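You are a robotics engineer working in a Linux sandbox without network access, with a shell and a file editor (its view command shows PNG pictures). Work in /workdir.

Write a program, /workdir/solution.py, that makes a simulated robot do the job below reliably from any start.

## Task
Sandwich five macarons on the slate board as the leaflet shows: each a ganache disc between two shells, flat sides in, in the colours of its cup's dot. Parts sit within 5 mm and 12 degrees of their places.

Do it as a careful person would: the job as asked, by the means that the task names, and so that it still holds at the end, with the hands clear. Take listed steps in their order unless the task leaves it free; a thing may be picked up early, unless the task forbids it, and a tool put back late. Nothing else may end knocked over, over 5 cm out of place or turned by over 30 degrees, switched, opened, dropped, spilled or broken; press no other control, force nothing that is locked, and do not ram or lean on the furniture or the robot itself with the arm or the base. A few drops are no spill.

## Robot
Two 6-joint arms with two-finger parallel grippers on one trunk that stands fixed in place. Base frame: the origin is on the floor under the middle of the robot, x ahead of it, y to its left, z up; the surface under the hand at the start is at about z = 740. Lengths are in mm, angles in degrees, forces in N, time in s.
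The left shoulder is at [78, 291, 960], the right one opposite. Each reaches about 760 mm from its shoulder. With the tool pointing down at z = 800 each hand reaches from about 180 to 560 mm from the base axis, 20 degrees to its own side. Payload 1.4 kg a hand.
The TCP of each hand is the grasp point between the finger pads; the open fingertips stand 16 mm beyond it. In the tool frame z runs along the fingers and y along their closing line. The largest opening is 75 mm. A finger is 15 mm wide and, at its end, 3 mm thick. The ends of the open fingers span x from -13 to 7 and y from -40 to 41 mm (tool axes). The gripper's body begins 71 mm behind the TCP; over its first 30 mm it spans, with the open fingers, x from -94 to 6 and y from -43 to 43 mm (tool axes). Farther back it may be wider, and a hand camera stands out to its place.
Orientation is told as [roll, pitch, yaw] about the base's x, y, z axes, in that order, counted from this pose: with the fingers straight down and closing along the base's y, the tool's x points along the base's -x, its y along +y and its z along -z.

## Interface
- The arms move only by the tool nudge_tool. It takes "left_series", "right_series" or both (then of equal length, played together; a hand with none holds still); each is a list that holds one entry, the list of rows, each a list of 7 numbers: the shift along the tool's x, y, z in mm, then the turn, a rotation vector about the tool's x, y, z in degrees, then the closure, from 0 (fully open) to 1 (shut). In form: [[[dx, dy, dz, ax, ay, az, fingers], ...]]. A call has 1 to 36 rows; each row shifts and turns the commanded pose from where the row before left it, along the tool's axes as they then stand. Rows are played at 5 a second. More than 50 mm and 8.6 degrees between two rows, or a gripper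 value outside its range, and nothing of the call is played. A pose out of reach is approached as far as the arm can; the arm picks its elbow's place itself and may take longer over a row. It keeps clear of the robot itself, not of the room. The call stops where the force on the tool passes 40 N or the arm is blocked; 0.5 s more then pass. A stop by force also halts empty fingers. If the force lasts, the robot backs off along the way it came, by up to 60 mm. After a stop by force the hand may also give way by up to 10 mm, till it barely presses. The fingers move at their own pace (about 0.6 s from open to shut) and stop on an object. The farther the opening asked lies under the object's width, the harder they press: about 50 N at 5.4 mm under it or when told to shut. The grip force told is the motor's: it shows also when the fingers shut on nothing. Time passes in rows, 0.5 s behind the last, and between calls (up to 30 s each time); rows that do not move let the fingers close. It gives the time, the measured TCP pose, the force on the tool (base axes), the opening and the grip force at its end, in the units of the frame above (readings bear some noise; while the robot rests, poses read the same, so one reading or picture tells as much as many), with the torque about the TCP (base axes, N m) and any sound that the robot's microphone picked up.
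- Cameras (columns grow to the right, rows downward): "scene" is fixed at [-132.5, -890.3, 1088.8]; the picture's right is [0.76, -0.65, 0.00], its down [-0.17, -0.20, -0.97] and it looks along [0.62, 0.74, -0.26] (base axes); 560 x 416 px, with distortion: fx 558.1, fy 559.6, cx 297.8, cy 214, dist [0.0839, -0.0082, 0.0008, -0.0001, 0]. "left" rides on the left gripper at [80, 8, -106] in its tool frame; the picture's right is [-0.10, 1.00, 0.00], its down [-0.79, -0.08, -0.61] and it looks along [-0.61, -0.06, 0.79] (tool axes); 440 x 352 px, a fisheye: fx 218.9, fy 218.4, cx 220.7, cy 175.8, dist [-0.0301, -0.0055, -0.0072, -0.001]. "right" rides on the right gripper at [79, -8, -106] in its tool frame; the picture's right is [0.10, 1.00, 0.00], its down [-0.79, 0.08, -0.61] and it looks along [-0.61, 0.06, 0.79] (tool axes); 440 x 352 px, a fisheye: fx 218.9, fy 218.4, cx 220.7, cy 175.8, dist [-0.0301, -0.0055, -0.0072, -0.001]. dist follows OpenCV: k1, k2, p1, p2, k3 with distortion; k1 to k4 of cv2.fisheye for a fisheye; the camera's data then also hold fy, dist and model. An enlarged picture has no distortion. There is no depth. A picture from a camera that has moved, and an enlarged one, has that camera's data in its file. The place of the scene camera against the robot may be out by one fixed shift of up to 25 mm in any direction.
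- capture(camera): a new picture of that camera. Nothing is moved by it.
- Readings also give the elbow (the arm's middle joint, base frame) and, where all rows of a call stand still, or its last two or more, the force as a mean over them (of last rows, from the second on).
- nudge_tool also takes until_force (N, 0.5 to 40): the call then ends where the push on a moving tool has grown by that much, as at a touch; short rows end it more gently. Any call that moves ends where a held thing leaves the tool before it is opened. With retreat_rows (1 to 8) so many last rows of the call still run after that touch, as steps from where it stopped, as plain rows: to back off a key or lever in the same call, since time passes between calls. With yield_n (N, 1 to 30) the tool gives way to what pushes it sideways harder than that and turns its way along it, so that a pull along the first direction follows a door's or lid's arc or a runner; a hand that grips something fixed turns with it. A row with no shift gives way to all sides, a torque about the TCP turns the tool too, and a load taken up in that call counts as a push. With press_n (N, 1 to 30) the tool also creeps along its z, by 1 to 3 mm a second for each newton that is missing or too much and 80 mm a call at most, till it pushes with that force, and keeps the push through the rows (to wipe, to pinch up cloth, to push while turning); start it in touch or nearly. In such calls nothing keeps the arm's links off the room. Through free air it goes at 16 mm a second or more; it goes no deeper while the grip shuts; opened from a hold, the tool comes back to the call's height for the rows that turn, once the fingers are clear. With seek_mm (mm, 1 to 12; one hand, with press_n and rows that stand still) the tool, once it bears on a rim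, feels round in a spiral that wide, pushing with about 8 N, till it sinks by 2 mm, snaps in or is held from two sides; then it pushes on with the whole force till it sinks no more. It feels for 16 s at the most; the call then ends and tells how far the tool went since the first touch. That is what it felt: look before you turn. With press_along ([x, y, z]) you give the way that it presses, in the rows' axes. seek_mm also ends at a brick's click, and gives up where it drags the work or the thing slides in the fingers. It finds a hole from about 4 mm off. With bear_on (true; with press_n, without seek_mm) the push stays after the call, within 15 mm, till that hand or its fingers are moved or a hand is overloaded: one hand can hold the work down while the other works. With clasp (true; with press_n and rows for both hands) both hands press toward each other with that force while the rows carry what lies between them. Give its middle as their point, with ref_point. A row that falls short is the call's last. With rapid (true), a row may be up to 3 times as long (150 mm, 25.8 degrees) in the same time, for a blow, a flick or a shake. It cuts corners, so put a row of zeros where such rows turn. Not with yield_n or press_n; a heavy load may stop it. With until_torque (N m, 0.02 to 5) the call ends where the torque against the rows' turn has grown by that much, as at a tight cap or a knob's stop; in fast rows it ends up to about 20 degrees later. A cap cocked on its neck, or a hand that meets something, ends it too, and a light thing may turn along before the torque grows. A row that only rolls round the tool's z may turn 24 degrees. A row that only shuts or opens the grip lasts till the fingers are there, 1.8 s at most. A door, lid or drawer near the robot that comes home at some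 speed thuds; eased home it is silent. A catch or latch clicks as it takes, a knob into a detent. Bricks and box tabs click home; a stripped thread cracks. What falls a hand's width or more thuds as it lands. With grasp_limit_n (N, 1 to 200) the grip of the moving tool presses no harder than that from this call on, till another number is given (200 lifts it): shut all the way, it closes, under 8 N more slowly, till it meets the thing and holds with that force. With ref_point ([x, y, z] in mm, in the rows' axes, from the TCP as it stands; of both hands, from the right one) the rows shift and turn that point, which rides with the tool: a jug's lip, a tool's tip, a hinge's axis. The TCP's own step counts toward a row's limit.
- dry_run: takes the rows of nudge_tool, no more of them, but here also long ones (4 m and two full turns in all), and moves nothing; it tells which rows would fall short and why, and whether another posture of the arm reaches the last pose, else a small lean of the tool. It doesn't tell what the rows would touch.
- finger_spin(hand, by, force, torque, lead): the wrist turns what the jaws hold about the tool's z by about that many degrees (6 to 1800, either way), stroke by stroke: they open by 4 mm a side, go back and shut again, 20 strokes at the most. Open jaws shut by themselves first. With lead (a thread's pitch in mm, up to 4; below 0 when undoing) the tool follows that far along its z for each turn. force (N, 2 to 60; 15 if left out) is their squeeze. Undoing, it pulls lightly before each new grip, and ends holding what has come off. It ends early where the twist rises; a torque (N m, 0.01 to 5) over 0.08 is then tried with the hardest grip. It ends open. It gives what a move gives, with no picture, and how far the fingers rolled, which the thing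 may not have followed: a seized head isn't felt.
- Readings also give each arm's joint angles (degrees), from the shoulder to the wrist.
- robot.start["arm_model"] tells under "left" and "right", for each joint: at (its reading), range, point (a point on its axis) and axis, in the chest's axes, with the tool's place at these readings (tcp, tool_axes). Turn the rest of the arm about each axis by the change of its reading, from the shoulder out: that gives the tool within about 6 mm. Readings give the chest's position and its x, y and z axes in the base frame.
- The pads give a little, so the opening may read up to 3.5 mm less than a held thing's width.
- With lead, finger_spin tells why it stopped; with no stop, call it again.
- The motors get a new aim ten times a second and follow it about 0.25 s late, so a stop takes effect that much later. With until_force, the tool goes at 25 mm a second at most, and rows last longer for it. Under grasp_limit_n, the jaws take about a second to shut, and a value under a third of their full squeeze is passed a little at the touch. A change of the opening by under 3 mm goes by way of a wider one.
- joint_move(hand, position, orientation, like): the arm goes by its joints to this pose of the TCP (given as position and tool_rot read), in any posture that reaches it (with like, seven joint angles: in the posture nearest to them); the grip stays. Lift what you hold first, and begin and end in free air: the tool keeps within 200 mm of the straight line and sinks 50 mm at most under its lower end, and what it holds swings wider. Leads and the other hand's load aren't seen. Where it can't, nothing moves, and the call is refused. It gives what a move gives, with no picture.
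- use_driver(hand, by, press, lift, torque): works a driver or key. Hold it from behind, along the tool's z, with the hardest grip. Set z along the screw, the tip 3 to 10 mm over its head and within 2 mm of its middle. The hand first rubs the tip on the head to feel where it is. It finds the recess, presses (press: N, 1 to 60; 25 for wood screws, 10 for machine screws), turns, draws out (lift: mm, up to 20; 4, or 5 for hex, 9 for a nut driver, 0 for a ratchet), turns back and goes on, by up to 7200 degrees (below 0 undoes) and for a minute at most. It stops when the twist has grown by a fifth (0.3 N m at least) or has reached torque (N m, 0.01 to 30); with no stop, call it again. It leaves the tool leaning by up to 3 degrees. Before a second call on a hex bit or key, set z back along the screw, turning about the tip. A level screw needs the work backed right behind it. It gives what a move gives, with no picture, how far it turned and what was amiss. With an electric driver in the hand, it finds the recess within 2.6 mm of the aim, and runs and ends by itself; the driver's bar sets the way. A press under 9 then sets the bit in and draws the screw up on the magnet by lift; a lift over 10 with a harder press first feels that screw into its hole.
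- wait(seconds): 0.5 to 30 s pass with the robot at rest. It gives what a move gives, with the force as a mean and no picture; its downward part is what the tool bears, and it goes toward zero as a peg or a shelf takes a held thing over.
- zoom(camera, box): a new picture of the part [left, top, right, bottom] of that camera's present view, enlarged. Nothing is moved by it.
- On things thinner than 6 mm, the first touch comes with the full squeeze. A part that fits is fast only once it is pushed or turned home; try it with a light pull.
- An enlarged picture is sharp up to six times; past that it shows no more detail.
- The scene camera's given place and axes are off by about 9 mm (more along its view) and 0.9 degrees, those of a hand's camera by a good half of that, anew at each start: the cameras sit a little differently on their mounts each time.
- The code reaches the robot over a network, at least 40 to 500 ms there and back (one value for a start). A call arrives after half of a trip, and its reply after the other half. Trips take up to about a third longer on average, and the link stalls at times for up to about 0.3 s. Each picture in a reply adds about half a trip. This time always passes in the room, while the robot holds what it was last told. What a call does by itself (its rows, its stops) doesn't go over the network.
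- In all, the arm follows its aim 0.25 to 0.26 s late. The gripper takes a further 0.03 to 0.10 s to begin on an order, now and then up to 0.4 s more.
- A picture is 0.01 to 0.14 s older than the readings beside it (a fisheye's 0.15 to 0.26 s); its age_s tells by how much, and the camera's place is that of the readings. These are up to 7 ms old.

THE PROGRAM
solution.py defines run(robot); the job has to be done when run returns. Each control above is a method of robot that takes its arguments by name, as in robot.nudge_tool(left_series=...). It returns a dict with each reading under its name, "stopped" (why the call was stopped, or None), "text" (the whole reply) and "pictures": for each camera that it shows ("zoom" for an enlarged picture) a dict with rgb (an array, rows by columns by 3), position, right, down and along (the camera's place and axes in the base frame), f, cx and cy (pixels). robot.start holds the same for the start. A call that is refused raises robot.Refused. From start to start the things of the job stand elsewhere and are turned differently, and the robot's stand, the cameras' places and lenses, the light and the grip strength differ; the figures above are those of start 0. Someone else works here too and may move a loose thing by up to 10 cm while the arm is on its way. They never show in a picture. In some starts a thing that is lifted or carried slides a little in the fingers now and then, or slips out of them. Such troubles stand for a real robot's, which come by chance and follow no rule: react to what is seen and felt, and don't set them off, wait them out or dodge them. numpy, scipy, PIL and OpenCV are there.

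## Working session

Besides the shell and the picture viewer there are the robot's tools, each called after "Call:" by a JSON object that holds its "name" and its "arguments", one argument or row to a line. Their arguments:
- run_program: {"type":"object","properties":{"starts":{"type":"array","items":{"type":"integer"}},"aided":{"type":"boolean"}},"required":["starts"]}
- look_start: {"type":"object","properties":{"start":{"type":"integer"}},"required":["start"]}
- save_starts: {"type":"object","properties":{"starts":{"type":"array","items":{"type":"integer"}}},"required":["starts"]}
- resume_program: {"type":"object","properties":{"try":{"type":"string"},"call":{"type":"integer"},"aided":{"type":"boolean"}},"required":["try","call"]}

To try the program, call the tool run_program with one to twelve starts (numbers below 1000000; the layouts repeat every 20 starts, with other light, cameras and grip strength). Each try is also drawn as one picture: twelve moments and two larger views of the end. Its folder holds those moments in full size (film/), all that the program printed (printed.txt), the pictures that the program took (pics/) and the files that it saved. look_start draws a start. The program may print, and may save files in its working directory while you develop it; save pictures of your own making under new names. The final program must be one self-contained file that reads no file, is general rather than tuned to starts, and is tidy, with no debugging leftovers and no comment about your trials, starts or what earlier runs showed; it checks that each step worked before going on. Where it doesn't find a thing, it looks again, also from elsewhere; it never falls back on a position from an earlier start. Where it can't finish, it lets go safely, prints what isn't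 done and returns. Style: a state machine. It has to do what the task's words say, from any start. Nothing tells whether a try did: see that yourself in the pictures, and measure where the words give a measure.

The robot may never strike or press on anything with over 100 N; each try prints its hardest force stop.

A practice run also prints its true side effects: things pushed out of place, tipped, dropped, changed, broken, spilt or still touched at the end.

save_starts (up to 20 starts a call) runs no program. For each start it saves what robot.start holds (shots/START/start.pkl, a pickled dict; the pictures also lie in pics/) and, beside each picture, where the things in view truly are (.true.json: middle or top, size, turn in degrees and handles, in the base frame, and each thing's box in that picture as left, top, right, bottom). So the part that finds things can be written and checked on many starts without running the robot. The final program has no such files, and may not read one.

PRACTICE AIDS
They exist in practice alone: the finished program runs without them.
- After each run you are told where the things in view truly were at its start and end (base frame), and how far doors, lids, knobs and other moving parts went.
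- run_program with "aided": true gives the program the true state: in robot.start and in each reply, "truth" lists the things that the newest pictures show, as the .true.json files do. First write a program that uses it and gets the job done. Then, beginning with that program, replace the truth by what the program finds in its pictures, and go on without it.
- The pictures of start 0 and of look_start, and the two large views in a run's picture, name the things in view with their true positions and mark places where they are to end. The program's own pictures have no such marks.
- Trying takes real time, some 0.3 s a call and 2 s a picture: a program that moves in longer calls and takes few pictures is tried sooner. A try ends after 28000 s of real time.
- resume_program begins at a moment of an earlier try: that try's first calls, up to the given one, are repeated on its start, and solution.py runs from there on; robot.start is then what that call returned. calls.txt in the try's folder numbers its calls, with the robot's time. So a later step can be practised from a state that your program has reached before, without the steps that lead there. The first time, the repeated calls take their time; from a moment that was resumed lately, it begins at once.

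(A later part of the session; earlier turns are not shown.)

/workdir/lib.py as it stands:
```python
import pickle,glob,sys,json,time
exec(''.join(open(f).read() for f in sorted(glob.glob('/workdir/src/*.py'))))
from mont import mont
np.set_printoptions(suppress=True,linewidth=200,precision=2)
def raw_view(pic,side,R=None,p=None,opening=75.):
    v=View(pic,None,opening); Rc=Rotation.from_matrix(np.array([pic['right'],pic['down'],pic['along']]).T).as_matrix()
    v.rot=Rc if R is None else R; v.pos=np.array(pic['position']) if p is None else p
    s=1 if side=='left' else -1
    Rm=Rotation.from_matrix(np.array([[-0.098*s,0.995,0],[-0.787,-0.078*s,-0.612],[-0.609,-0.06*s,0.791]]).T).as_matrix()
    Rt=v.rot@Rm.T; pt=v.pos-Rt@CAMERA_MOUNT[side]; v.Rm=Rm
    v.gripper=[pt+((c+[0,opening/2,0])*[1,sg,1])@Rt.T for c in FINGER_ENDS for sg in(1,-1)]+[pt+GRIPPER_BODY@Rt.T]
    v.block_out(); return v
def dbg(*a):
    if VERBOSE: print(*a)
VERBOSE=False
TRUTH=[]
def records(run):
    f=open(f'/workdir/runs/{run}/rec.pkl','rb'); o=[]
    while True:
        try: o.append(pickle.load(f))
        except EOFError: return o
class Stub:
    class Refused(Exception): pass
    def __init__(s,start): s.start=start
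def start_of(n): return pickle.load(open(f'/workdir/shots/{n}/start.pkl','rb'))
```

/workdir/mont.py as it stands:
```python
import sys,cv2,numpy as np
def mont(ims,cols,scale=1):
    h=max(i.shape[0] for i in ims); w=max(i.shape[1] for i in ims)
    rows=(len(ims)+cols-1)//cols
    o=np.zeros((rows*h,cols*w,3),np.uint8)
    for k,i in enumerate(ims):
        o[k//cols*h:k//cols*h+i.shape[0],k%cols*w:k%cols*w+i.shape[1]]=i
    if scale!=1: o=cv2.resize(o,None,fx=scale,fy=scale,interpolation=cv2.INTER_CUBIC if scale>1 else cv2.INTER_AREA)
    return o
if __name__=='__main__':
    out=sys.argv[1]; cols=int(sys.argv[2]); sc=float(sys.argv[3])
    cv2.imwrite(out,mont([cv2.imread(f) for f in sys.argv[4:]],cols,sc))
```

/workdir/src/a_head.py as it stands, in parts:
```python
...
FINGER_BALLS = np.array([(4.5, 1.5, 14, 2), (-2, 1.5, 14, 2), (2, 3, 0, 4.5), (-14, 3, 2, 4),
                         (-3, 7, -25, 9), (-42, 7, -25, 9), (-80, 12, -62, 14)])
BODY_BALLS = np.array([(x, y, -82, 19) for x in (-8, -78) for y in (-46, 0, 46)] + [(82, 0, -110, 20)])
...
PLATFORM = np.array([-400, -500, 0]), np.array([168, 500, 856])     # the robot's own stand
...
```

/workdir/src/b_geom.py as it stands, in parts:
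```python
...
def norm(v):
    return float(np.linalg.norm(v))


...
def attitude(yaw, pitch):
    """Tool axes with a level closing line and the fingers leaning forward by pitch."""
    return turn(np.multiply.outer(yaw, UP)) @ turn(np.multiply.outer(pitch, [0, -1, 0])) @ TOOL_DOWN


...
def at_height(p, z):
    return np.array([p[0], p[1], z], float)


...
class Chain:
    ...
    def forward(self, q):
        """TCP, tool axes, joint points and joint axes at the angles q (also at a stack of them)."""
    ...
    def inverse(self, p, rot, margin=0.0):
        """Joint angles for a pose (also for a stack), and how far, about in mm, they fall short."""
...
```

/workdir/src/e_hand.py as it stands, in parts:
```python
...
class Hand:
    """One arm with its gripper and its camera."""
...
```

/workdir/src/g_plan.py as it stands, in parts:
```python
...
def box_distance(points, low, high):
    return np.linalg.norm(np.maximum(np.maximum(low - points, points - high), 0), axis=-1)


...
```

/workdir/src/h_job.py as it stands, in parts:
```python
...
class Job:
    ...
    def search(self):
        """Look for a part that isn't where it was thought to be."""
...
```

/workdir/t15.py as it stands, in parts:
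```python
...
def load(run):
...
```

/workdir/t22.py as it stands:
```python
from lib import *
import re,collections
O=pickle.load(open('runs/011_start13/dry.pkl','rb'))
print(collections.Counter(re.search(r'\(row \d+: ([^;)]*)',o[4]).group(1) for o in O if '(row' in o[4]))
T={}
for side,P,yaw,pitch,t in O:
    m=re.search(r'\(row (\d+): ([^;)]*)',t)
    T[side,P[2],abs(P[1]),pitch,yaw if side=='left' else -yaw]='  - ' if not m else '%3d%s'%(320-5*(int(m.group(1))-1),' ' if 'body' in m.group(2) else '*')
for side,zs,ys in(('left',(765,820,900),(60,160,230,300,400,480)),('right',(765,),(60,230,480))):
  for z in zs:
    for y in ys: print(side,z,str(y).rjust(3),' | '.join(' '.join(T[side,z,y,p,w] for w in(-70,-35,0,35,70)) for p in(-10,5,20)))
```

```bash
cd /workdir && cat t21.py t13.py; grep -v "^ pic" runs/009_start6/log.txt | sed -n 50,140p | cut -c1-170
```

```text
from t18 import *
C=[c for c in cases(RUNS) if c[2] in('lower','upper') and c[5] in('near','far','over','held','stack')]
R={'lower':[],'upper':[]}; S={}
for o,v,k,n,c,w in C:
  for model in('lower','upper'):
    s=fit_outline(v,model,c,5)
    if s is None or s.share<.45 or s.agreement<.7: continue
    f=flatness(v,s.centre_at(v,c[2])[0],s.colour)
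    if f: R[k].append((v.pixels_per_mm(c),np.degrees(np.arctan2(v.pos[2]-c[2],gap(v.pos,c))),v.fisheye is None,f,w in('held','stack')))
    if o['n']<41 and model=='lower': S.setdefault((o['run'],n),{'lower':[],'upper':[]})[k].append(round(f,1))
    if f*FLAT_UP[k]<-.25: print(o['run'],o['n'],k,n,w,model,np.array(R[k][-1]))
L,U=np.array(R['lower']),np.array(R['upper'])
for z,st in((1,0),(0,0),(1,1)):
  for lo,hi in((.9,1.1),(1.1,1.4),(1.4,1.8),(1.8,9)):
    for e0,e1 in((0,36),(36,90)):
        f=lambda A:A[(A[:,0]>lo)&(A[:,0]<=hi)&(A[:,1]>e0)&(A[:,1]<=e1)&(A[:,2]==z)&(A[:,4]==st)]
        a,b=f(L),f(U)
        if len(a)>1 and len(b)>1: print(z,st,lo,e0,len(a),np.percentile(a[:,3],[0,10,50]),len(b),np.percentile(b[:,3],[50,90,100]))
for k in S: print(k,S[k])
from lib import *
np.set_printoptions(precision=1)
def pose(r,s): return np.array(r[f'{s}_position'],float), Rotation.from_euler('xyz', r[f'{s}_tool_rot'], degrees=True).as_matrix() @ TOOL_DOWN
R=records(sys.argv[1]); a,b=int(sys.argv[2]),int(sys.argv[3])
last={s:pose(R[0][2],s) for s in('left','right')}; lq={s:np.array(R[0][2][s+'_joint angles']) for s in last}
ch={s:Chain(R[0][2]['arm_model'][s],np.array(R[0][2]['chest position'])) for s in last}
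for i,(n,kw,r) in enumerate(R):
    if n!='nudge_tool': continue
    s='left' if 'left_series' in kw else 'right'
    p,Rm=last[s]; p0,R0=p,Rm
    for row in kw[s+'_series'][0]:
        p=p+Rm@row[:3]; Rm=Rm@turn(row[3:6])
    p1,R1=pose(r,s)
    q0=ch[s].inverse(p0,R0)[0]; qc=ch[s].inverse(p,Rm)[0]; q1=ch[s].inverse(p1,R1)[0]
    if a<=i<b: print(i,s[0],len(kw[s+'_series'][0]),'cmd',p-p0,'got',p1-p0,'dq cmd',np.round(qc-q0,2).tolist(),'miss',np.round(q1-qc,2).tolist(),[k for k in kw if 'series' not in k] or '')
    last[s]=p1,R1
  find brown upper shell [582.1 173.8   0. ] 1.37 0.29
  find blue upper shell [385.  157.9   0. ] 0.70 -0.17
leaflet (np.float32(0.9114127), Mark(centre=array([ 434., -208.,    0.]), yaw=0.0, anchor=None))
[('green', 'chocolate'), ('yellow', 'mango'), ('purple', 'vanilla'), ('brown', 'caramel'), ('blue', 'raspberry')] Mark(centre=array([ 293.1, -164.8,    0. ]), yaw=np.floa
== CHOOSE None
  plan blue lower shell left 15.0 None 0.2980846033249972
== APPROACH blue lower shell
 move l 7 {} t 78.7 F [-2.3, 1.4, -0.3] w 54.0 0.2  
   to [388.3  92.1 805. ] -32 15 miss [ 2.2 -1.4  1. ] [ 0.1 -0.4 -0.2]
  obs ['green lower shell', 'yellow lower shell', 'purple lower shell', 'brown lower shell', 'blue lower shell', 'purple upper shell', 'blue upper shell'] 0 7 drift [-0. 
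 move l 5 {} t 80.9 F [-0.6, 0.0, 0.9] w 54.0 0.1  
   to [388.3  92.1 758.1] -32 15 miss [-3.6  1.2 -0.3] [ 0.5  0.8 -0.3]
 move l 2 {} t 82.0 F [1.6, -0.7, 0.3] w 54.0 0.1  
   to [388.3  92.1 758.1] -32 15 miss [-0.6  0.3 -2.3] [ 0.1  0.2 -0.1]
 move l 2 {} t 83.1 F [0.3, -0.5, -0.6] w 54.0 0.2  
   to [388.3  92.1 758.1] -32 15 miss [ 0.2  0.  -1.7] [ 0.1  0.1 -0.1]
  obs ['yellow lower shell', 'blue lower shell', 'blue upper shell'] 0 3 drift [-0.1 -0.  -0.  -0.7 -0.8 -0.2] z [-0.2  3.6  0.8]
== GRASP blue lower shell
 move l 2 {} t 84.5 F [1.9, -0.9, -1.2] w 54.0 0.1  
   to [386.9  93.6 755.8] -32 15 miss [-0.2  0.8 -0.4] [0.  0.3 0.1]
 move l 2 {} t 85.6 F [1.9, -1.7, -0.6] w 54.0 0.0  
   to [386.9  93.6 755.8] -32 15 miss [-0.6 -0.2  0.2] [-0.2  0.1  0.1]
 move l 3 {'until_force': 12} t 86.9 F [-0.4, 0.2, 1.3] w 54.0 0.1  
   to [386.9  93.6 749.6] -32 15 miss [ 0.2 -1.2  4.4] [-0.3 -0.2 -0.1]
 move l 2 {} t 88.0 F [-0.7, -0.8, 0.7] w 54.0 0.1  
   to [386.9  93.6 749.6] -32 15 miss [ 1.  -0.3  0.3] [-0.4 -0.3  0. ]
 move l 2 {} t 89.1 F [-1.6, 1.1, 0.8] w 54.0 0.0  
   to [386.9  93.6 749.6] -32 15 miss [ 0.8 -0.4 -0.5] [-0.2 -0.3 -0.1]
 move l 2 {} t 90.2 F [-1.5, 0.8, 0.1] w 54.0 0.0  
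   to [386.9  93.6 749.6] -32 15 miss [ 1.7 -1.  -0. ] [ 0.1 -0.1 -0.1]
 move l 2 {'grasp_limit_n': 10} t 92.2 F [-0.4, 0.9, 0.0] w 39.6 9.0  
 move l 5 {} t 94.0 F [-0.8, -0.5, -1.7] w 39.6 8.5  
   to [387.7  92.9 805. ] -32 15 miss [-0.9  1.7 -3.6] [0.3 0.3 0.2]
== CARRY blue lower shell
 move l 9 {} t 96.5 F [-1.3, 2.0, -0.4] w 39.6 8.9  
   to [253.4 -36.  805. ] -75 15 miss [1.4 0.9 3.4] [-0.2 -0.3  0.1]
== AIM blue lower shell
  obs ['mango ganache', 'raspberry ganache'] 6 8 drift [-0.   0.   0.1  0.2  0.1 -0.2] z [-1.  -1.   2.1  1.2  0.4 -1.3 -0.5  2.8]
  held [-2.8  0.   0.2] miss [ 3.9  0.7 -5.2] world [-0.7  5.1  4. ] 0.57 0.80
 move l 5 {} t 98.6 F [0.4, 0.1, 0.7] w 39.6 9.0  
   to [253.5 -35.6 768.5] -75 15 miss [-0.3  1.5  2.4] [0.5 0.1 0.1]
 move l 2 {} t 99.7 F [0.0, -1.0, 0.5] w 39.6 8.6  
   to [253.5 -35.6 768.5] -75 15 miss [-1.6  0.8 -1.6] [-0.1  0.2  0. ]
 move l 2 {} t 100.8 F [-0.9, 2.8, 0.6] w 39.6 8.8  
   to [253.5 -35.6 768.5] -75 15 miss [-0.6 -1.4 -0.8] [-0.4  0.  -0.1]
  obs [] 6 6 drift [-0.   0.   0.1  0.4  0.2 -0.3] z [ 3.7  2.6  1.8  0.5 -0.6 -3.6]
  held: not seen (np.float64(0.4107142857142857), np.float64(0.5609756097560976))
== SET_DOWN blue lower shell
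 move l 2 {} t 102.3 F [-1.6, 2.2, 0.5] w 39.6 8.7  
   to [253.4 -34.8 767.3] -75 15 miss [ 0.6 -2.8  0.6] [-0.4 -0.1 -0.2]
 move l 2 {} t 103.4 F [0.4, -1.0, 1.4] w 39.6 8.8  
   to [253.4 -34.8 767.3] -75 15 miss [ 0.   1.  -1.2] [-0.   0.2 -0.1]
 move l 2 {} t 104.5 F [-1.0, 1.0, 0.2] w 39.6 8.9  
   to [253.4 -34.8 767.3] -75 15 miss [-0.  -0.1 -0. ] [ 0.1 -0.1 -0.2]
 move l 3 {'until_force': 12} t 105.8 F [-0.1, -0.3, 0.2] w 39.6 8.4  
   to [253.4 -34.8 761.5] -75 15 miss [-0.7  1.5  1.4] [ 0.5  0.2 -0.3]
 move l 2 {} t 106.9 F [-0.9, 1.5, 0.9] w 39.6 9.3  
   to [253.4 -34.8 760.5] -75 15 miss [-0.4  0.7 -0. ] [ 0.3  0.1 -0.2]
 move l 2 {'until_force': 12} t 108.0 F [1.5, 0.3, 11.2] w 39.6 8.5  
   to [253.4 -34.8 757. ] -75 15 miss [-0.3 -0.4  2.7] [-0.3 -0.3 -0.1]
 move l 2 {'grasp_limit_n': 10} t 110.8 F [-0.5, -0.1, 0.2] w 49.7 0.1  
 move l 4 {} t 112.3 F [0.3, 0.1, -1.7] w 49.7 0.1  
   to [253.6 -35.3 805. ] -75 15 miss [ 1.9 -1.6 -7.6] [-0.  -0.2  0.1]
== CHECK blue lower shell
  obs [] 10 10 drift [ 0.   0.1 -0.1 -0.3 -0.1 -0.5] z [ 1.5  2.6  0.4  1.9  1.7  1.  -0.5  0.4 -0.4 -2.3]
  check True (array([ 0. , -0.5,  1.9]), array([ 0.2, -1.6,  0.3]), np.float64(0.9285714285714286), np.float64(0.9285714285714286))
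== CHOOSE blue lower shell
  plan purple lower shell left 15.0 None 0.5000282602026404
== APPROACH purple lower shell
 move l 16 {} t 117.7 F [-2.3, 0.6, 0.4] w 53.6 0.0  
   to [454.5  95.7 805. ] 3 15 miss [-2.2  1.   3.4] [-0.6 -0.1 -0.1]
  obs ['green lower shell', 'purple lower shell', 'brown lower shell', 'green upper shell', 'purple upper shell'] 0 5 drift [-0.  -0.  -0.1 -0.1 -0.7  0.1] z [-1.1 -0.7 -
 move l 6 {} t 120.0 F [0.4, 0.2, 1.8] w 53.6 0.1  
   to [454.6  95.7 757.8] 3 15 miss [-0.9  0.6 -0.8] [ 0.   0.5 -0.2]
  obs ['green lower shell', 'brown lower shell', 'green upper shell', 'purple upper shell'] 0 4 drift [-0.  -0.  -0.  -0.2 -0.2  0.2] z [-0.4 -0.6 -2.  -0.8]
 move l 5 {} t 122.1 F [1.1, -0.3, -1.7] w 53.6 0.1  
   to [453.9  96.7 805. ] 3 15 miss [ 0.3  0.3 -3.8] [ 0.1 -0.1  0. ]
== SEARCH purple lower shell
 move l 3 {} t 123.5 F [-0.3, 0.9, -1.4] w 74.5 0.2  
   to [454.2  97.  835. ] 3 15 miss [0.2 0.2 1.7] [-0.1 -0.2  0. ]
  obs ['green lower shell', 'purple lower shell', 'green upper shell', 'purple upper shell', 'blue upper shell'] 0 5 drift [-0.1  0.1  0.  -0.3 -0.5 -0.5] z [6.7 3.6 0.1 
== CHOOSE purple lower shell
  plan purple lower shell left 15.0 None 0.5008696260325867
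== APPROACH purple lower shell
 move l 2 {} t 126.3 F [1.1, -0.2, 0.3] w 55.6 0.0  
   to [454.6  95.7 805. ] 3 15 miss [-2.7  2.   3.8] [ 0.2  0.4 -0.1]
  obs ['green lower shell', 'purple lower shell', 'brown lower shell', 'green upper shell', 'purple upper shell'] 0 5 drift [ 0.   0.1 -0.  -0.4 -0.  -0.2] z [-0.8 -0.5 -
 move l 5 {} t 128.4 F [-0.3, -0.3, -0.2] w 54.2 0.0  
   to [454.5  95.7 757.8] 3 15 miss [ 1.9 -0.5 -0.5] [ 0.2  0.1 -0.2]
 move l 2 {} t 129.5 F [2.6, -1.2, -0.5] w 54.2 0.1  
   to [454.5  95.7 757.8] 3 15 miss [-2.3  1.8 -5.3] [ 0.1  0.2 -0.2]
```

```bash
cd /workdir && python3 t22.py; python3 t16.py; cat t14.py | head -40
```

```text
Counter({"the arm would meet the robot's body": 204, 'joint 6 at its end (1 is at the shoulder': 15})
left 765  60 210  185    -  185  210  | 215  235  250  240  235* | 220  265  290  275  300*
left 765 160 210  185    -  185  210  | 215  200  250  235  215  | 220  265  290  275  220 
left 765 230 210  185    -  190  210  | 220  200  245  200  215  | 225  270  295  275  225 
left 765 300 215  190  170  190  210  | 220  200  205  200  220  | 225  270  295  280  225 
left 765 400 215  190    -  180  215  | 220  205  185  195  220  | 225  215  295  280  225 
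left 765 480 205  190    -    -    -  | 205  200  170    -    -  | 235* 200  185  280  225 
left 820  60 205  185    -  185  205  | 210  195    -  195  235* | 215  205  175  205  300*
left 820 160 210  185    -  185  210  | 210  195    -  195  210  | 215  205  175  205  215 
left 820 230 210  185    -  185  210  | 210  205  180  195  210  | 215  205  215  205  215 
left 820 300 210  185  200  190  210  | 210  195  225  195  210  | 220  205  230  205  220 
left 820 400 210  190    -  190  210  | 215  195    -  200  215  | 220  205  180  205  220 
left 820 480 195  190    -    -    -  | 195  185    -    -    -  | 235* 185  180    -    - 
left 900  60   -    -    -    -  190* |   -    -    -    -  235* |   -    -    -    -  300*
left 900 160   -    -    -    -    -  |   -    -    -    -    -  |   -  185    -    -  210*
left 900 230   -    -    -    -    -  |   -  200    -    -    -  |   -  225  210  170    - 
left 900 300 175    -  180    -  175  | 185    -  220    -  185  | 190    -  255  190  190 
left 900 400   -    -    -    -    -  |   -    -    -  190    -  |   -    -    -  225  170 
left 900 480   -    -    -    -    -  | 175*   -    -    -    -  | 235*   -    -    -    - 
right 765  60 210  185    -  185  210  | 215  200  250  230  235* | 220  265  290  275  300*
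right 765 230 210  185    -  185  210  | 220  200  245  200  215  | 225  270  295  275  225 
right 765 480 205  190    -    -    -  | 205  200  170    -  180  | 235* 200  185  280  225 
play [0.03 0.27 0.12 0.5  0.45 0.44 0.34 0.95]
all 690 raw [5.39 9.95 7.21] model [5.   9.91 7.01] p95 6.712072108642964 4.928908097865298
small 359 raw [1.19 1.17 1.68] model [1.1  1.03 1.26] p95 4.606710290414086 3.5215003860597367
mid 199 raw [2.13 1.48 3.42] model [1.35 1.17 1.66] p95 7.044477581339841 4.109454561095905
long 132 raw [11.88 22.6  15.69] model [11.15 22.54 15.75] p95 119.43275247168995 118.80829309974057
[0.02 0.32 0.15 0.53 0.54 0.46]
[0.03 0.3  0.14 0.48 0.47 0.48]
[0.03 0.27 0.16 0.55 0.36 0.38]
[0.03 0.26 0.13 0.46 0.43 0.34]
[0.03 0.32 0.1  0.54 0.34 0.51]
[0.03 0.2  0.1  0.42 0.61 0.45]
[0.02 0.23 0.14 0.6  0.33 0.34]
dahl [-0.01  0.26 -0.15  0.49  0.46  0.46 -0.01  0.43  2.11  0.72  0.72  0.71]
all 690 raw [5.39 9.95 7.21] model [5.16 9.88 6.93] p95 6.712072108642964 4.965949420677524
small 359 raw [1.19 1.17 1.68] model [1.06 1.02 1.28] p95 4.606710290414086 3.376852402611827
mid 199 raw [2.13 1.48 3.42] model [1.39 1.13 1.69] p95 7.044477581339841 4.162773083183873
long 132 raw [11.88 22.6  15.69] model [11.53 22.48 15.56] p95 119.43275247168995 118.61811850906611
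from lib import *
np.set_printoptions(precision=1)
def pose(r,s): return np.array(r[f'{s}_position'],float), Rotation.from_euler('xyz', r[f'{s}_tool_rot'], degrees=True).as_matrix() @ TOOL_DOWN
R=records(sys.argv[1]); a,b=int(sys.argv[2]),int(sys.argv[3])
last={s:pose(R[0][2],s) for s in('left','right')}
ch={s:Chain(R[0][2]['arm_model'][s],np.array(R[0][2]['chest position'])) for s in last}
for i,(n,kw,r) in enumerate(R):
    if n!='nudge_tool': continue
    s='left' if 'left_series' in kw else 'right'
    p,Rm=last[s]; p0,R0=p,Rm
    for row in kw[s+'_series'][0]:
        p=p+Rm@row[:3]; Rm=Rm@turn(row[3:6])
    p1,R1=pose(r,s)
    q0=ch[s].inverse(p0,R0)[0]; qc=ch[s].inverse(p,Rm)[0]; q1=ch[s].inverse(p1,R1)[0]
    if a<=i<b: print(i,s[0],len(kw[s+'_series'][0]),'cmd',p-p0,'e',p1-p,'dq cmd',np.round(qc-q0,2).tolist(),'e',np.round(q1-qc,2).tolist(),[k for k in kw if 'series' not in k] or '')
    last[s]=p,Rm
```

View /workdir/runs/009_start6/film.png

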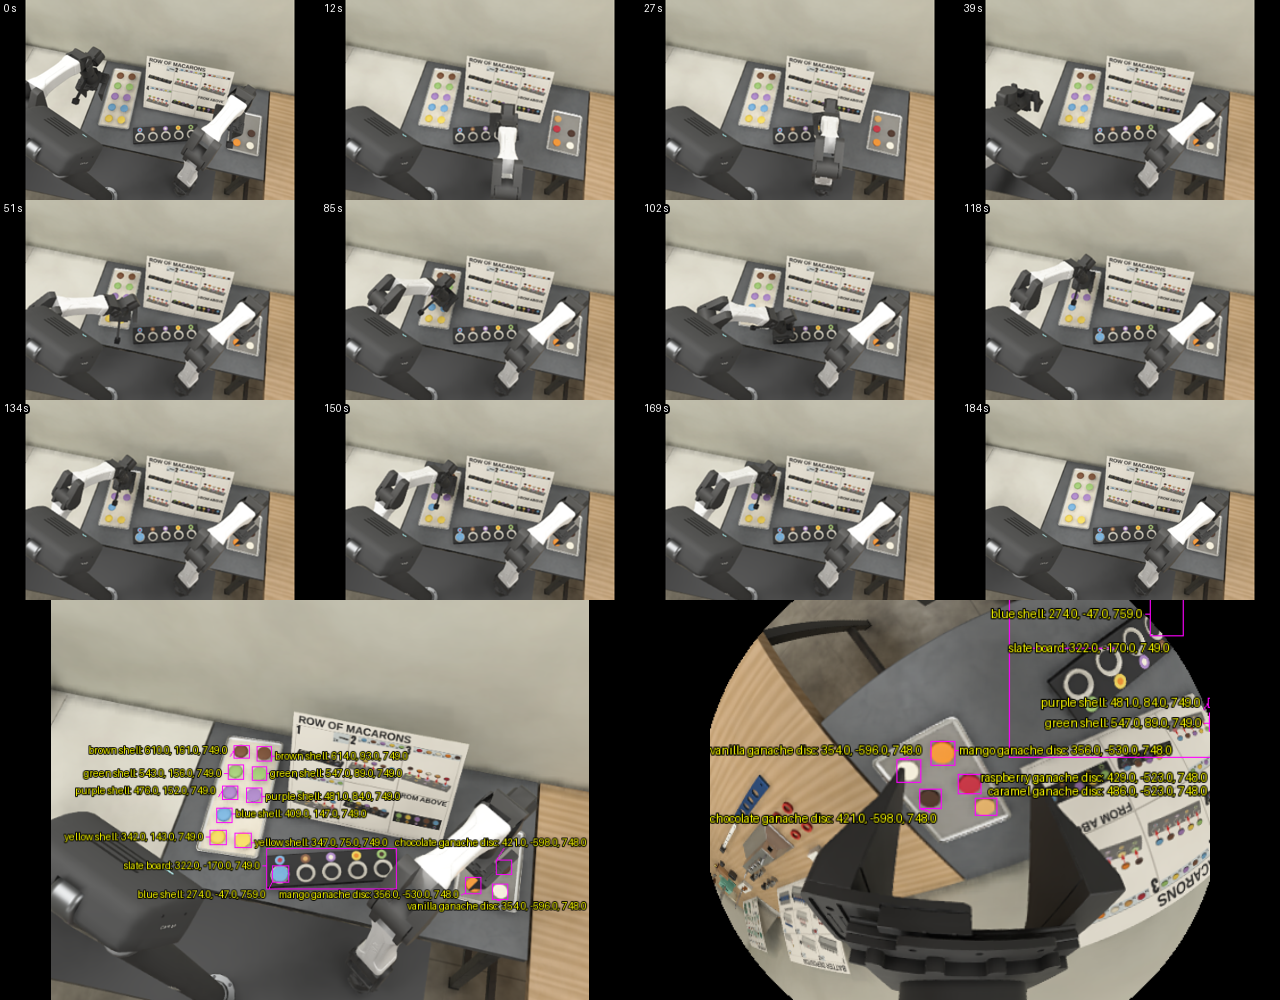

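```bash
cd /workdir && cat > t23.py <<'E'
from lib import *
import re
from scipy.optimize import least_squares
O=pickle.load(open('runs/011_start13/dry.pkl','rb'))
st=records('011_start13')[0][2]; H={s:Hand(Stub(st),s) for s in('left','right')}
print(H['left'].chain.points)
def seg(p,a,b):
    t=np.clip(np.sum((p-a)*(b-a),-1)/np.sum((b-a)**2,-1),0,1); return np.linalg.norm(p-a-t[...,None]*(b-a),axis=-1)
f=FINGER_BALLS+[0,37.6,0,0]; balls=np.vstack([f,f*[1,-1,1,1],BODY_BALLS])
rows=[]
for side,P,yaw,pitch,t in O:
    m=re.search(r'\(row (\d+): ([^;)]*)',t)
    if m and 'body' not in m.group(2): continue
    x=320-5*(int(m.group(1))-1)+2.5 if m else 170
    R=attitude(float(yaw),float(pitch)); p=np.array([x,P[1],P[2]]); ch=H[side].chain
    q,sh=ch.inverse(p,R); J=ch.forward(q)[2]
    c=p+balls[:,:3]@R.T
    d1=box_distance(c,*PLATFORM)-balls[:,3]; d2=seg(c,at_height(J[1],800),J[1])-balls[:,3]; d3=seg(c,J[1],J[2])-balls[:,3]
    rows.append((bool(m),side[0],P[1],P[2],yaw,pitch,x,d1.min().round(),d1.argmin(),d2.min().round(),d2.argmin(),d3.min().round(),d3.argmin()))
A=np.array([r[7:] for r in rows if r[0]],float); B=np.array([r[7:] for r in rows if not r[0]],float)
for k in np.unique(A[:,1]): s=(A[:,1]==k)&(A[:,2]>60); print('ball',k,s.sum(),np.percentile(A[s,0],[0,10,50,90,100]) if s.any() else '')
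for r in rows:
    if r[0] and r[7]>12: print(*r)
print('free',np.sort(B[:,0])[:12],np.sort(B[:,2])[:12],np.sort(B[:,4])[:12])
E
python3 t23.py
```

```text
[[  60.1  300.   919.1]
 [  78.3  308.4  960. ]
 [ 130.7  332.8 1217.6]
 [ 358.8  438.7 1198. ]
 [ 394.9  455.5 1124.2]
 [ 359.2  439.2 1088.7]]
ball 0.0 0 
ball 1.0 0 
ball 2.0 3 [-4. -4. -4. -4. -4.]
ball 4.0 28 [-9. -9. -4.  0.  2.]
ball 7.0 0 
ball 8.0 0 
ball 9.0 4 [-4. -4. -4. -4. -4.]
ball 11.0 31 [-9. -9. -4.  0.  2.]
ball 14.0 28 [-19.  -16.2 -10.   -7.   -5. ]
ball 15.0 1 [-14. -14. -14. -14. -14.]
ball 16.0 26 [-19. -15. -10.  -7.  -5.]
ball 20.0 36 [-20.  -14.   -9.   -1.5   1. ]
True l 160.0 900.0 -35 20 187.5 27.0 7 44.0 20 44.0 20
True l 230.0 820.0 0 20 217.5 19.0 20 46.0 20 72.0 20
True l 230.0 900.0 -35 5 202.5 29.0 7 46.0 20 41.0 20
True l 230.0 900.0 -35 20 227.5 46.0 7 37.0 20 37.0 20
True l 230.0 900.0 0 20 212.5 52.0 0 46.0 20 46.0 20
True l 230.0 900.0 35 20 172.5 27.0 0 46.0 16 46.0 16
True l 300.0 820.0 0 -10 202.5 26.0 0 41.0 20 43.0 20
True l 300.0 820.0 0 5 227.5 46.0 20 36.0 20 47.0 20
True l 300.0 820.0 0 20 232.5 19.0 20 18.0 20 55.0 20
True l 300.0 900.0 -70 -10 177.5 28.0 8 52.0 11 53.0 14
True l 300.0 900.0 -70 5 187.5 28.0 7 51.0 14 51.0 14
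True l 300.0 900.0 -70 20 192.5 27.0 7 46.0 14 46.0 14
True l 300.0 900.0 0 -10 182.5 30.0 0 55.0 20 31.0 20
True l 300.0 900.0 0 5 222.5 57.0 0 46.0 20 41.0 20
True l 300.0 900.0 0 20 257.5 93.0 0 45.0 20 45.0 20
True l 300.0 900.0 35 20 192.5 27.0 0 49.0 20 49.0 20
True l 300.0 900.0 70 -10 177.5 28.0 1 52.0 4 53.0 16
True l 300.0 900.0 70 5 187.5 28.0 0 51.0 16 51.0 16
True l 300.0 900.0 70 20 192.5 27.0 0 46.0 16 46.0 16
True l 400.0 900.0 35 5 192.5 28.0 0 49.0 20 44.0 20
True l 400.0 900.0 35 20 227.5 46.0 0 43.0 20 43.0 20
True l 400.0 900.0 70 20 172.5 27.0 0 43.0 20 43.0 20
free [-19. -16. -16.  -9.  -9.  -9.  -9.  -7.  -6.  -6.  -6.  -6.] [39. 42. 47. 49. 49. 49. 51. 51. 52. 53. 54. 54.] [38. 39. 42. 44. 44. 46. 46. 47. 50. 52. 52. 53.]
```

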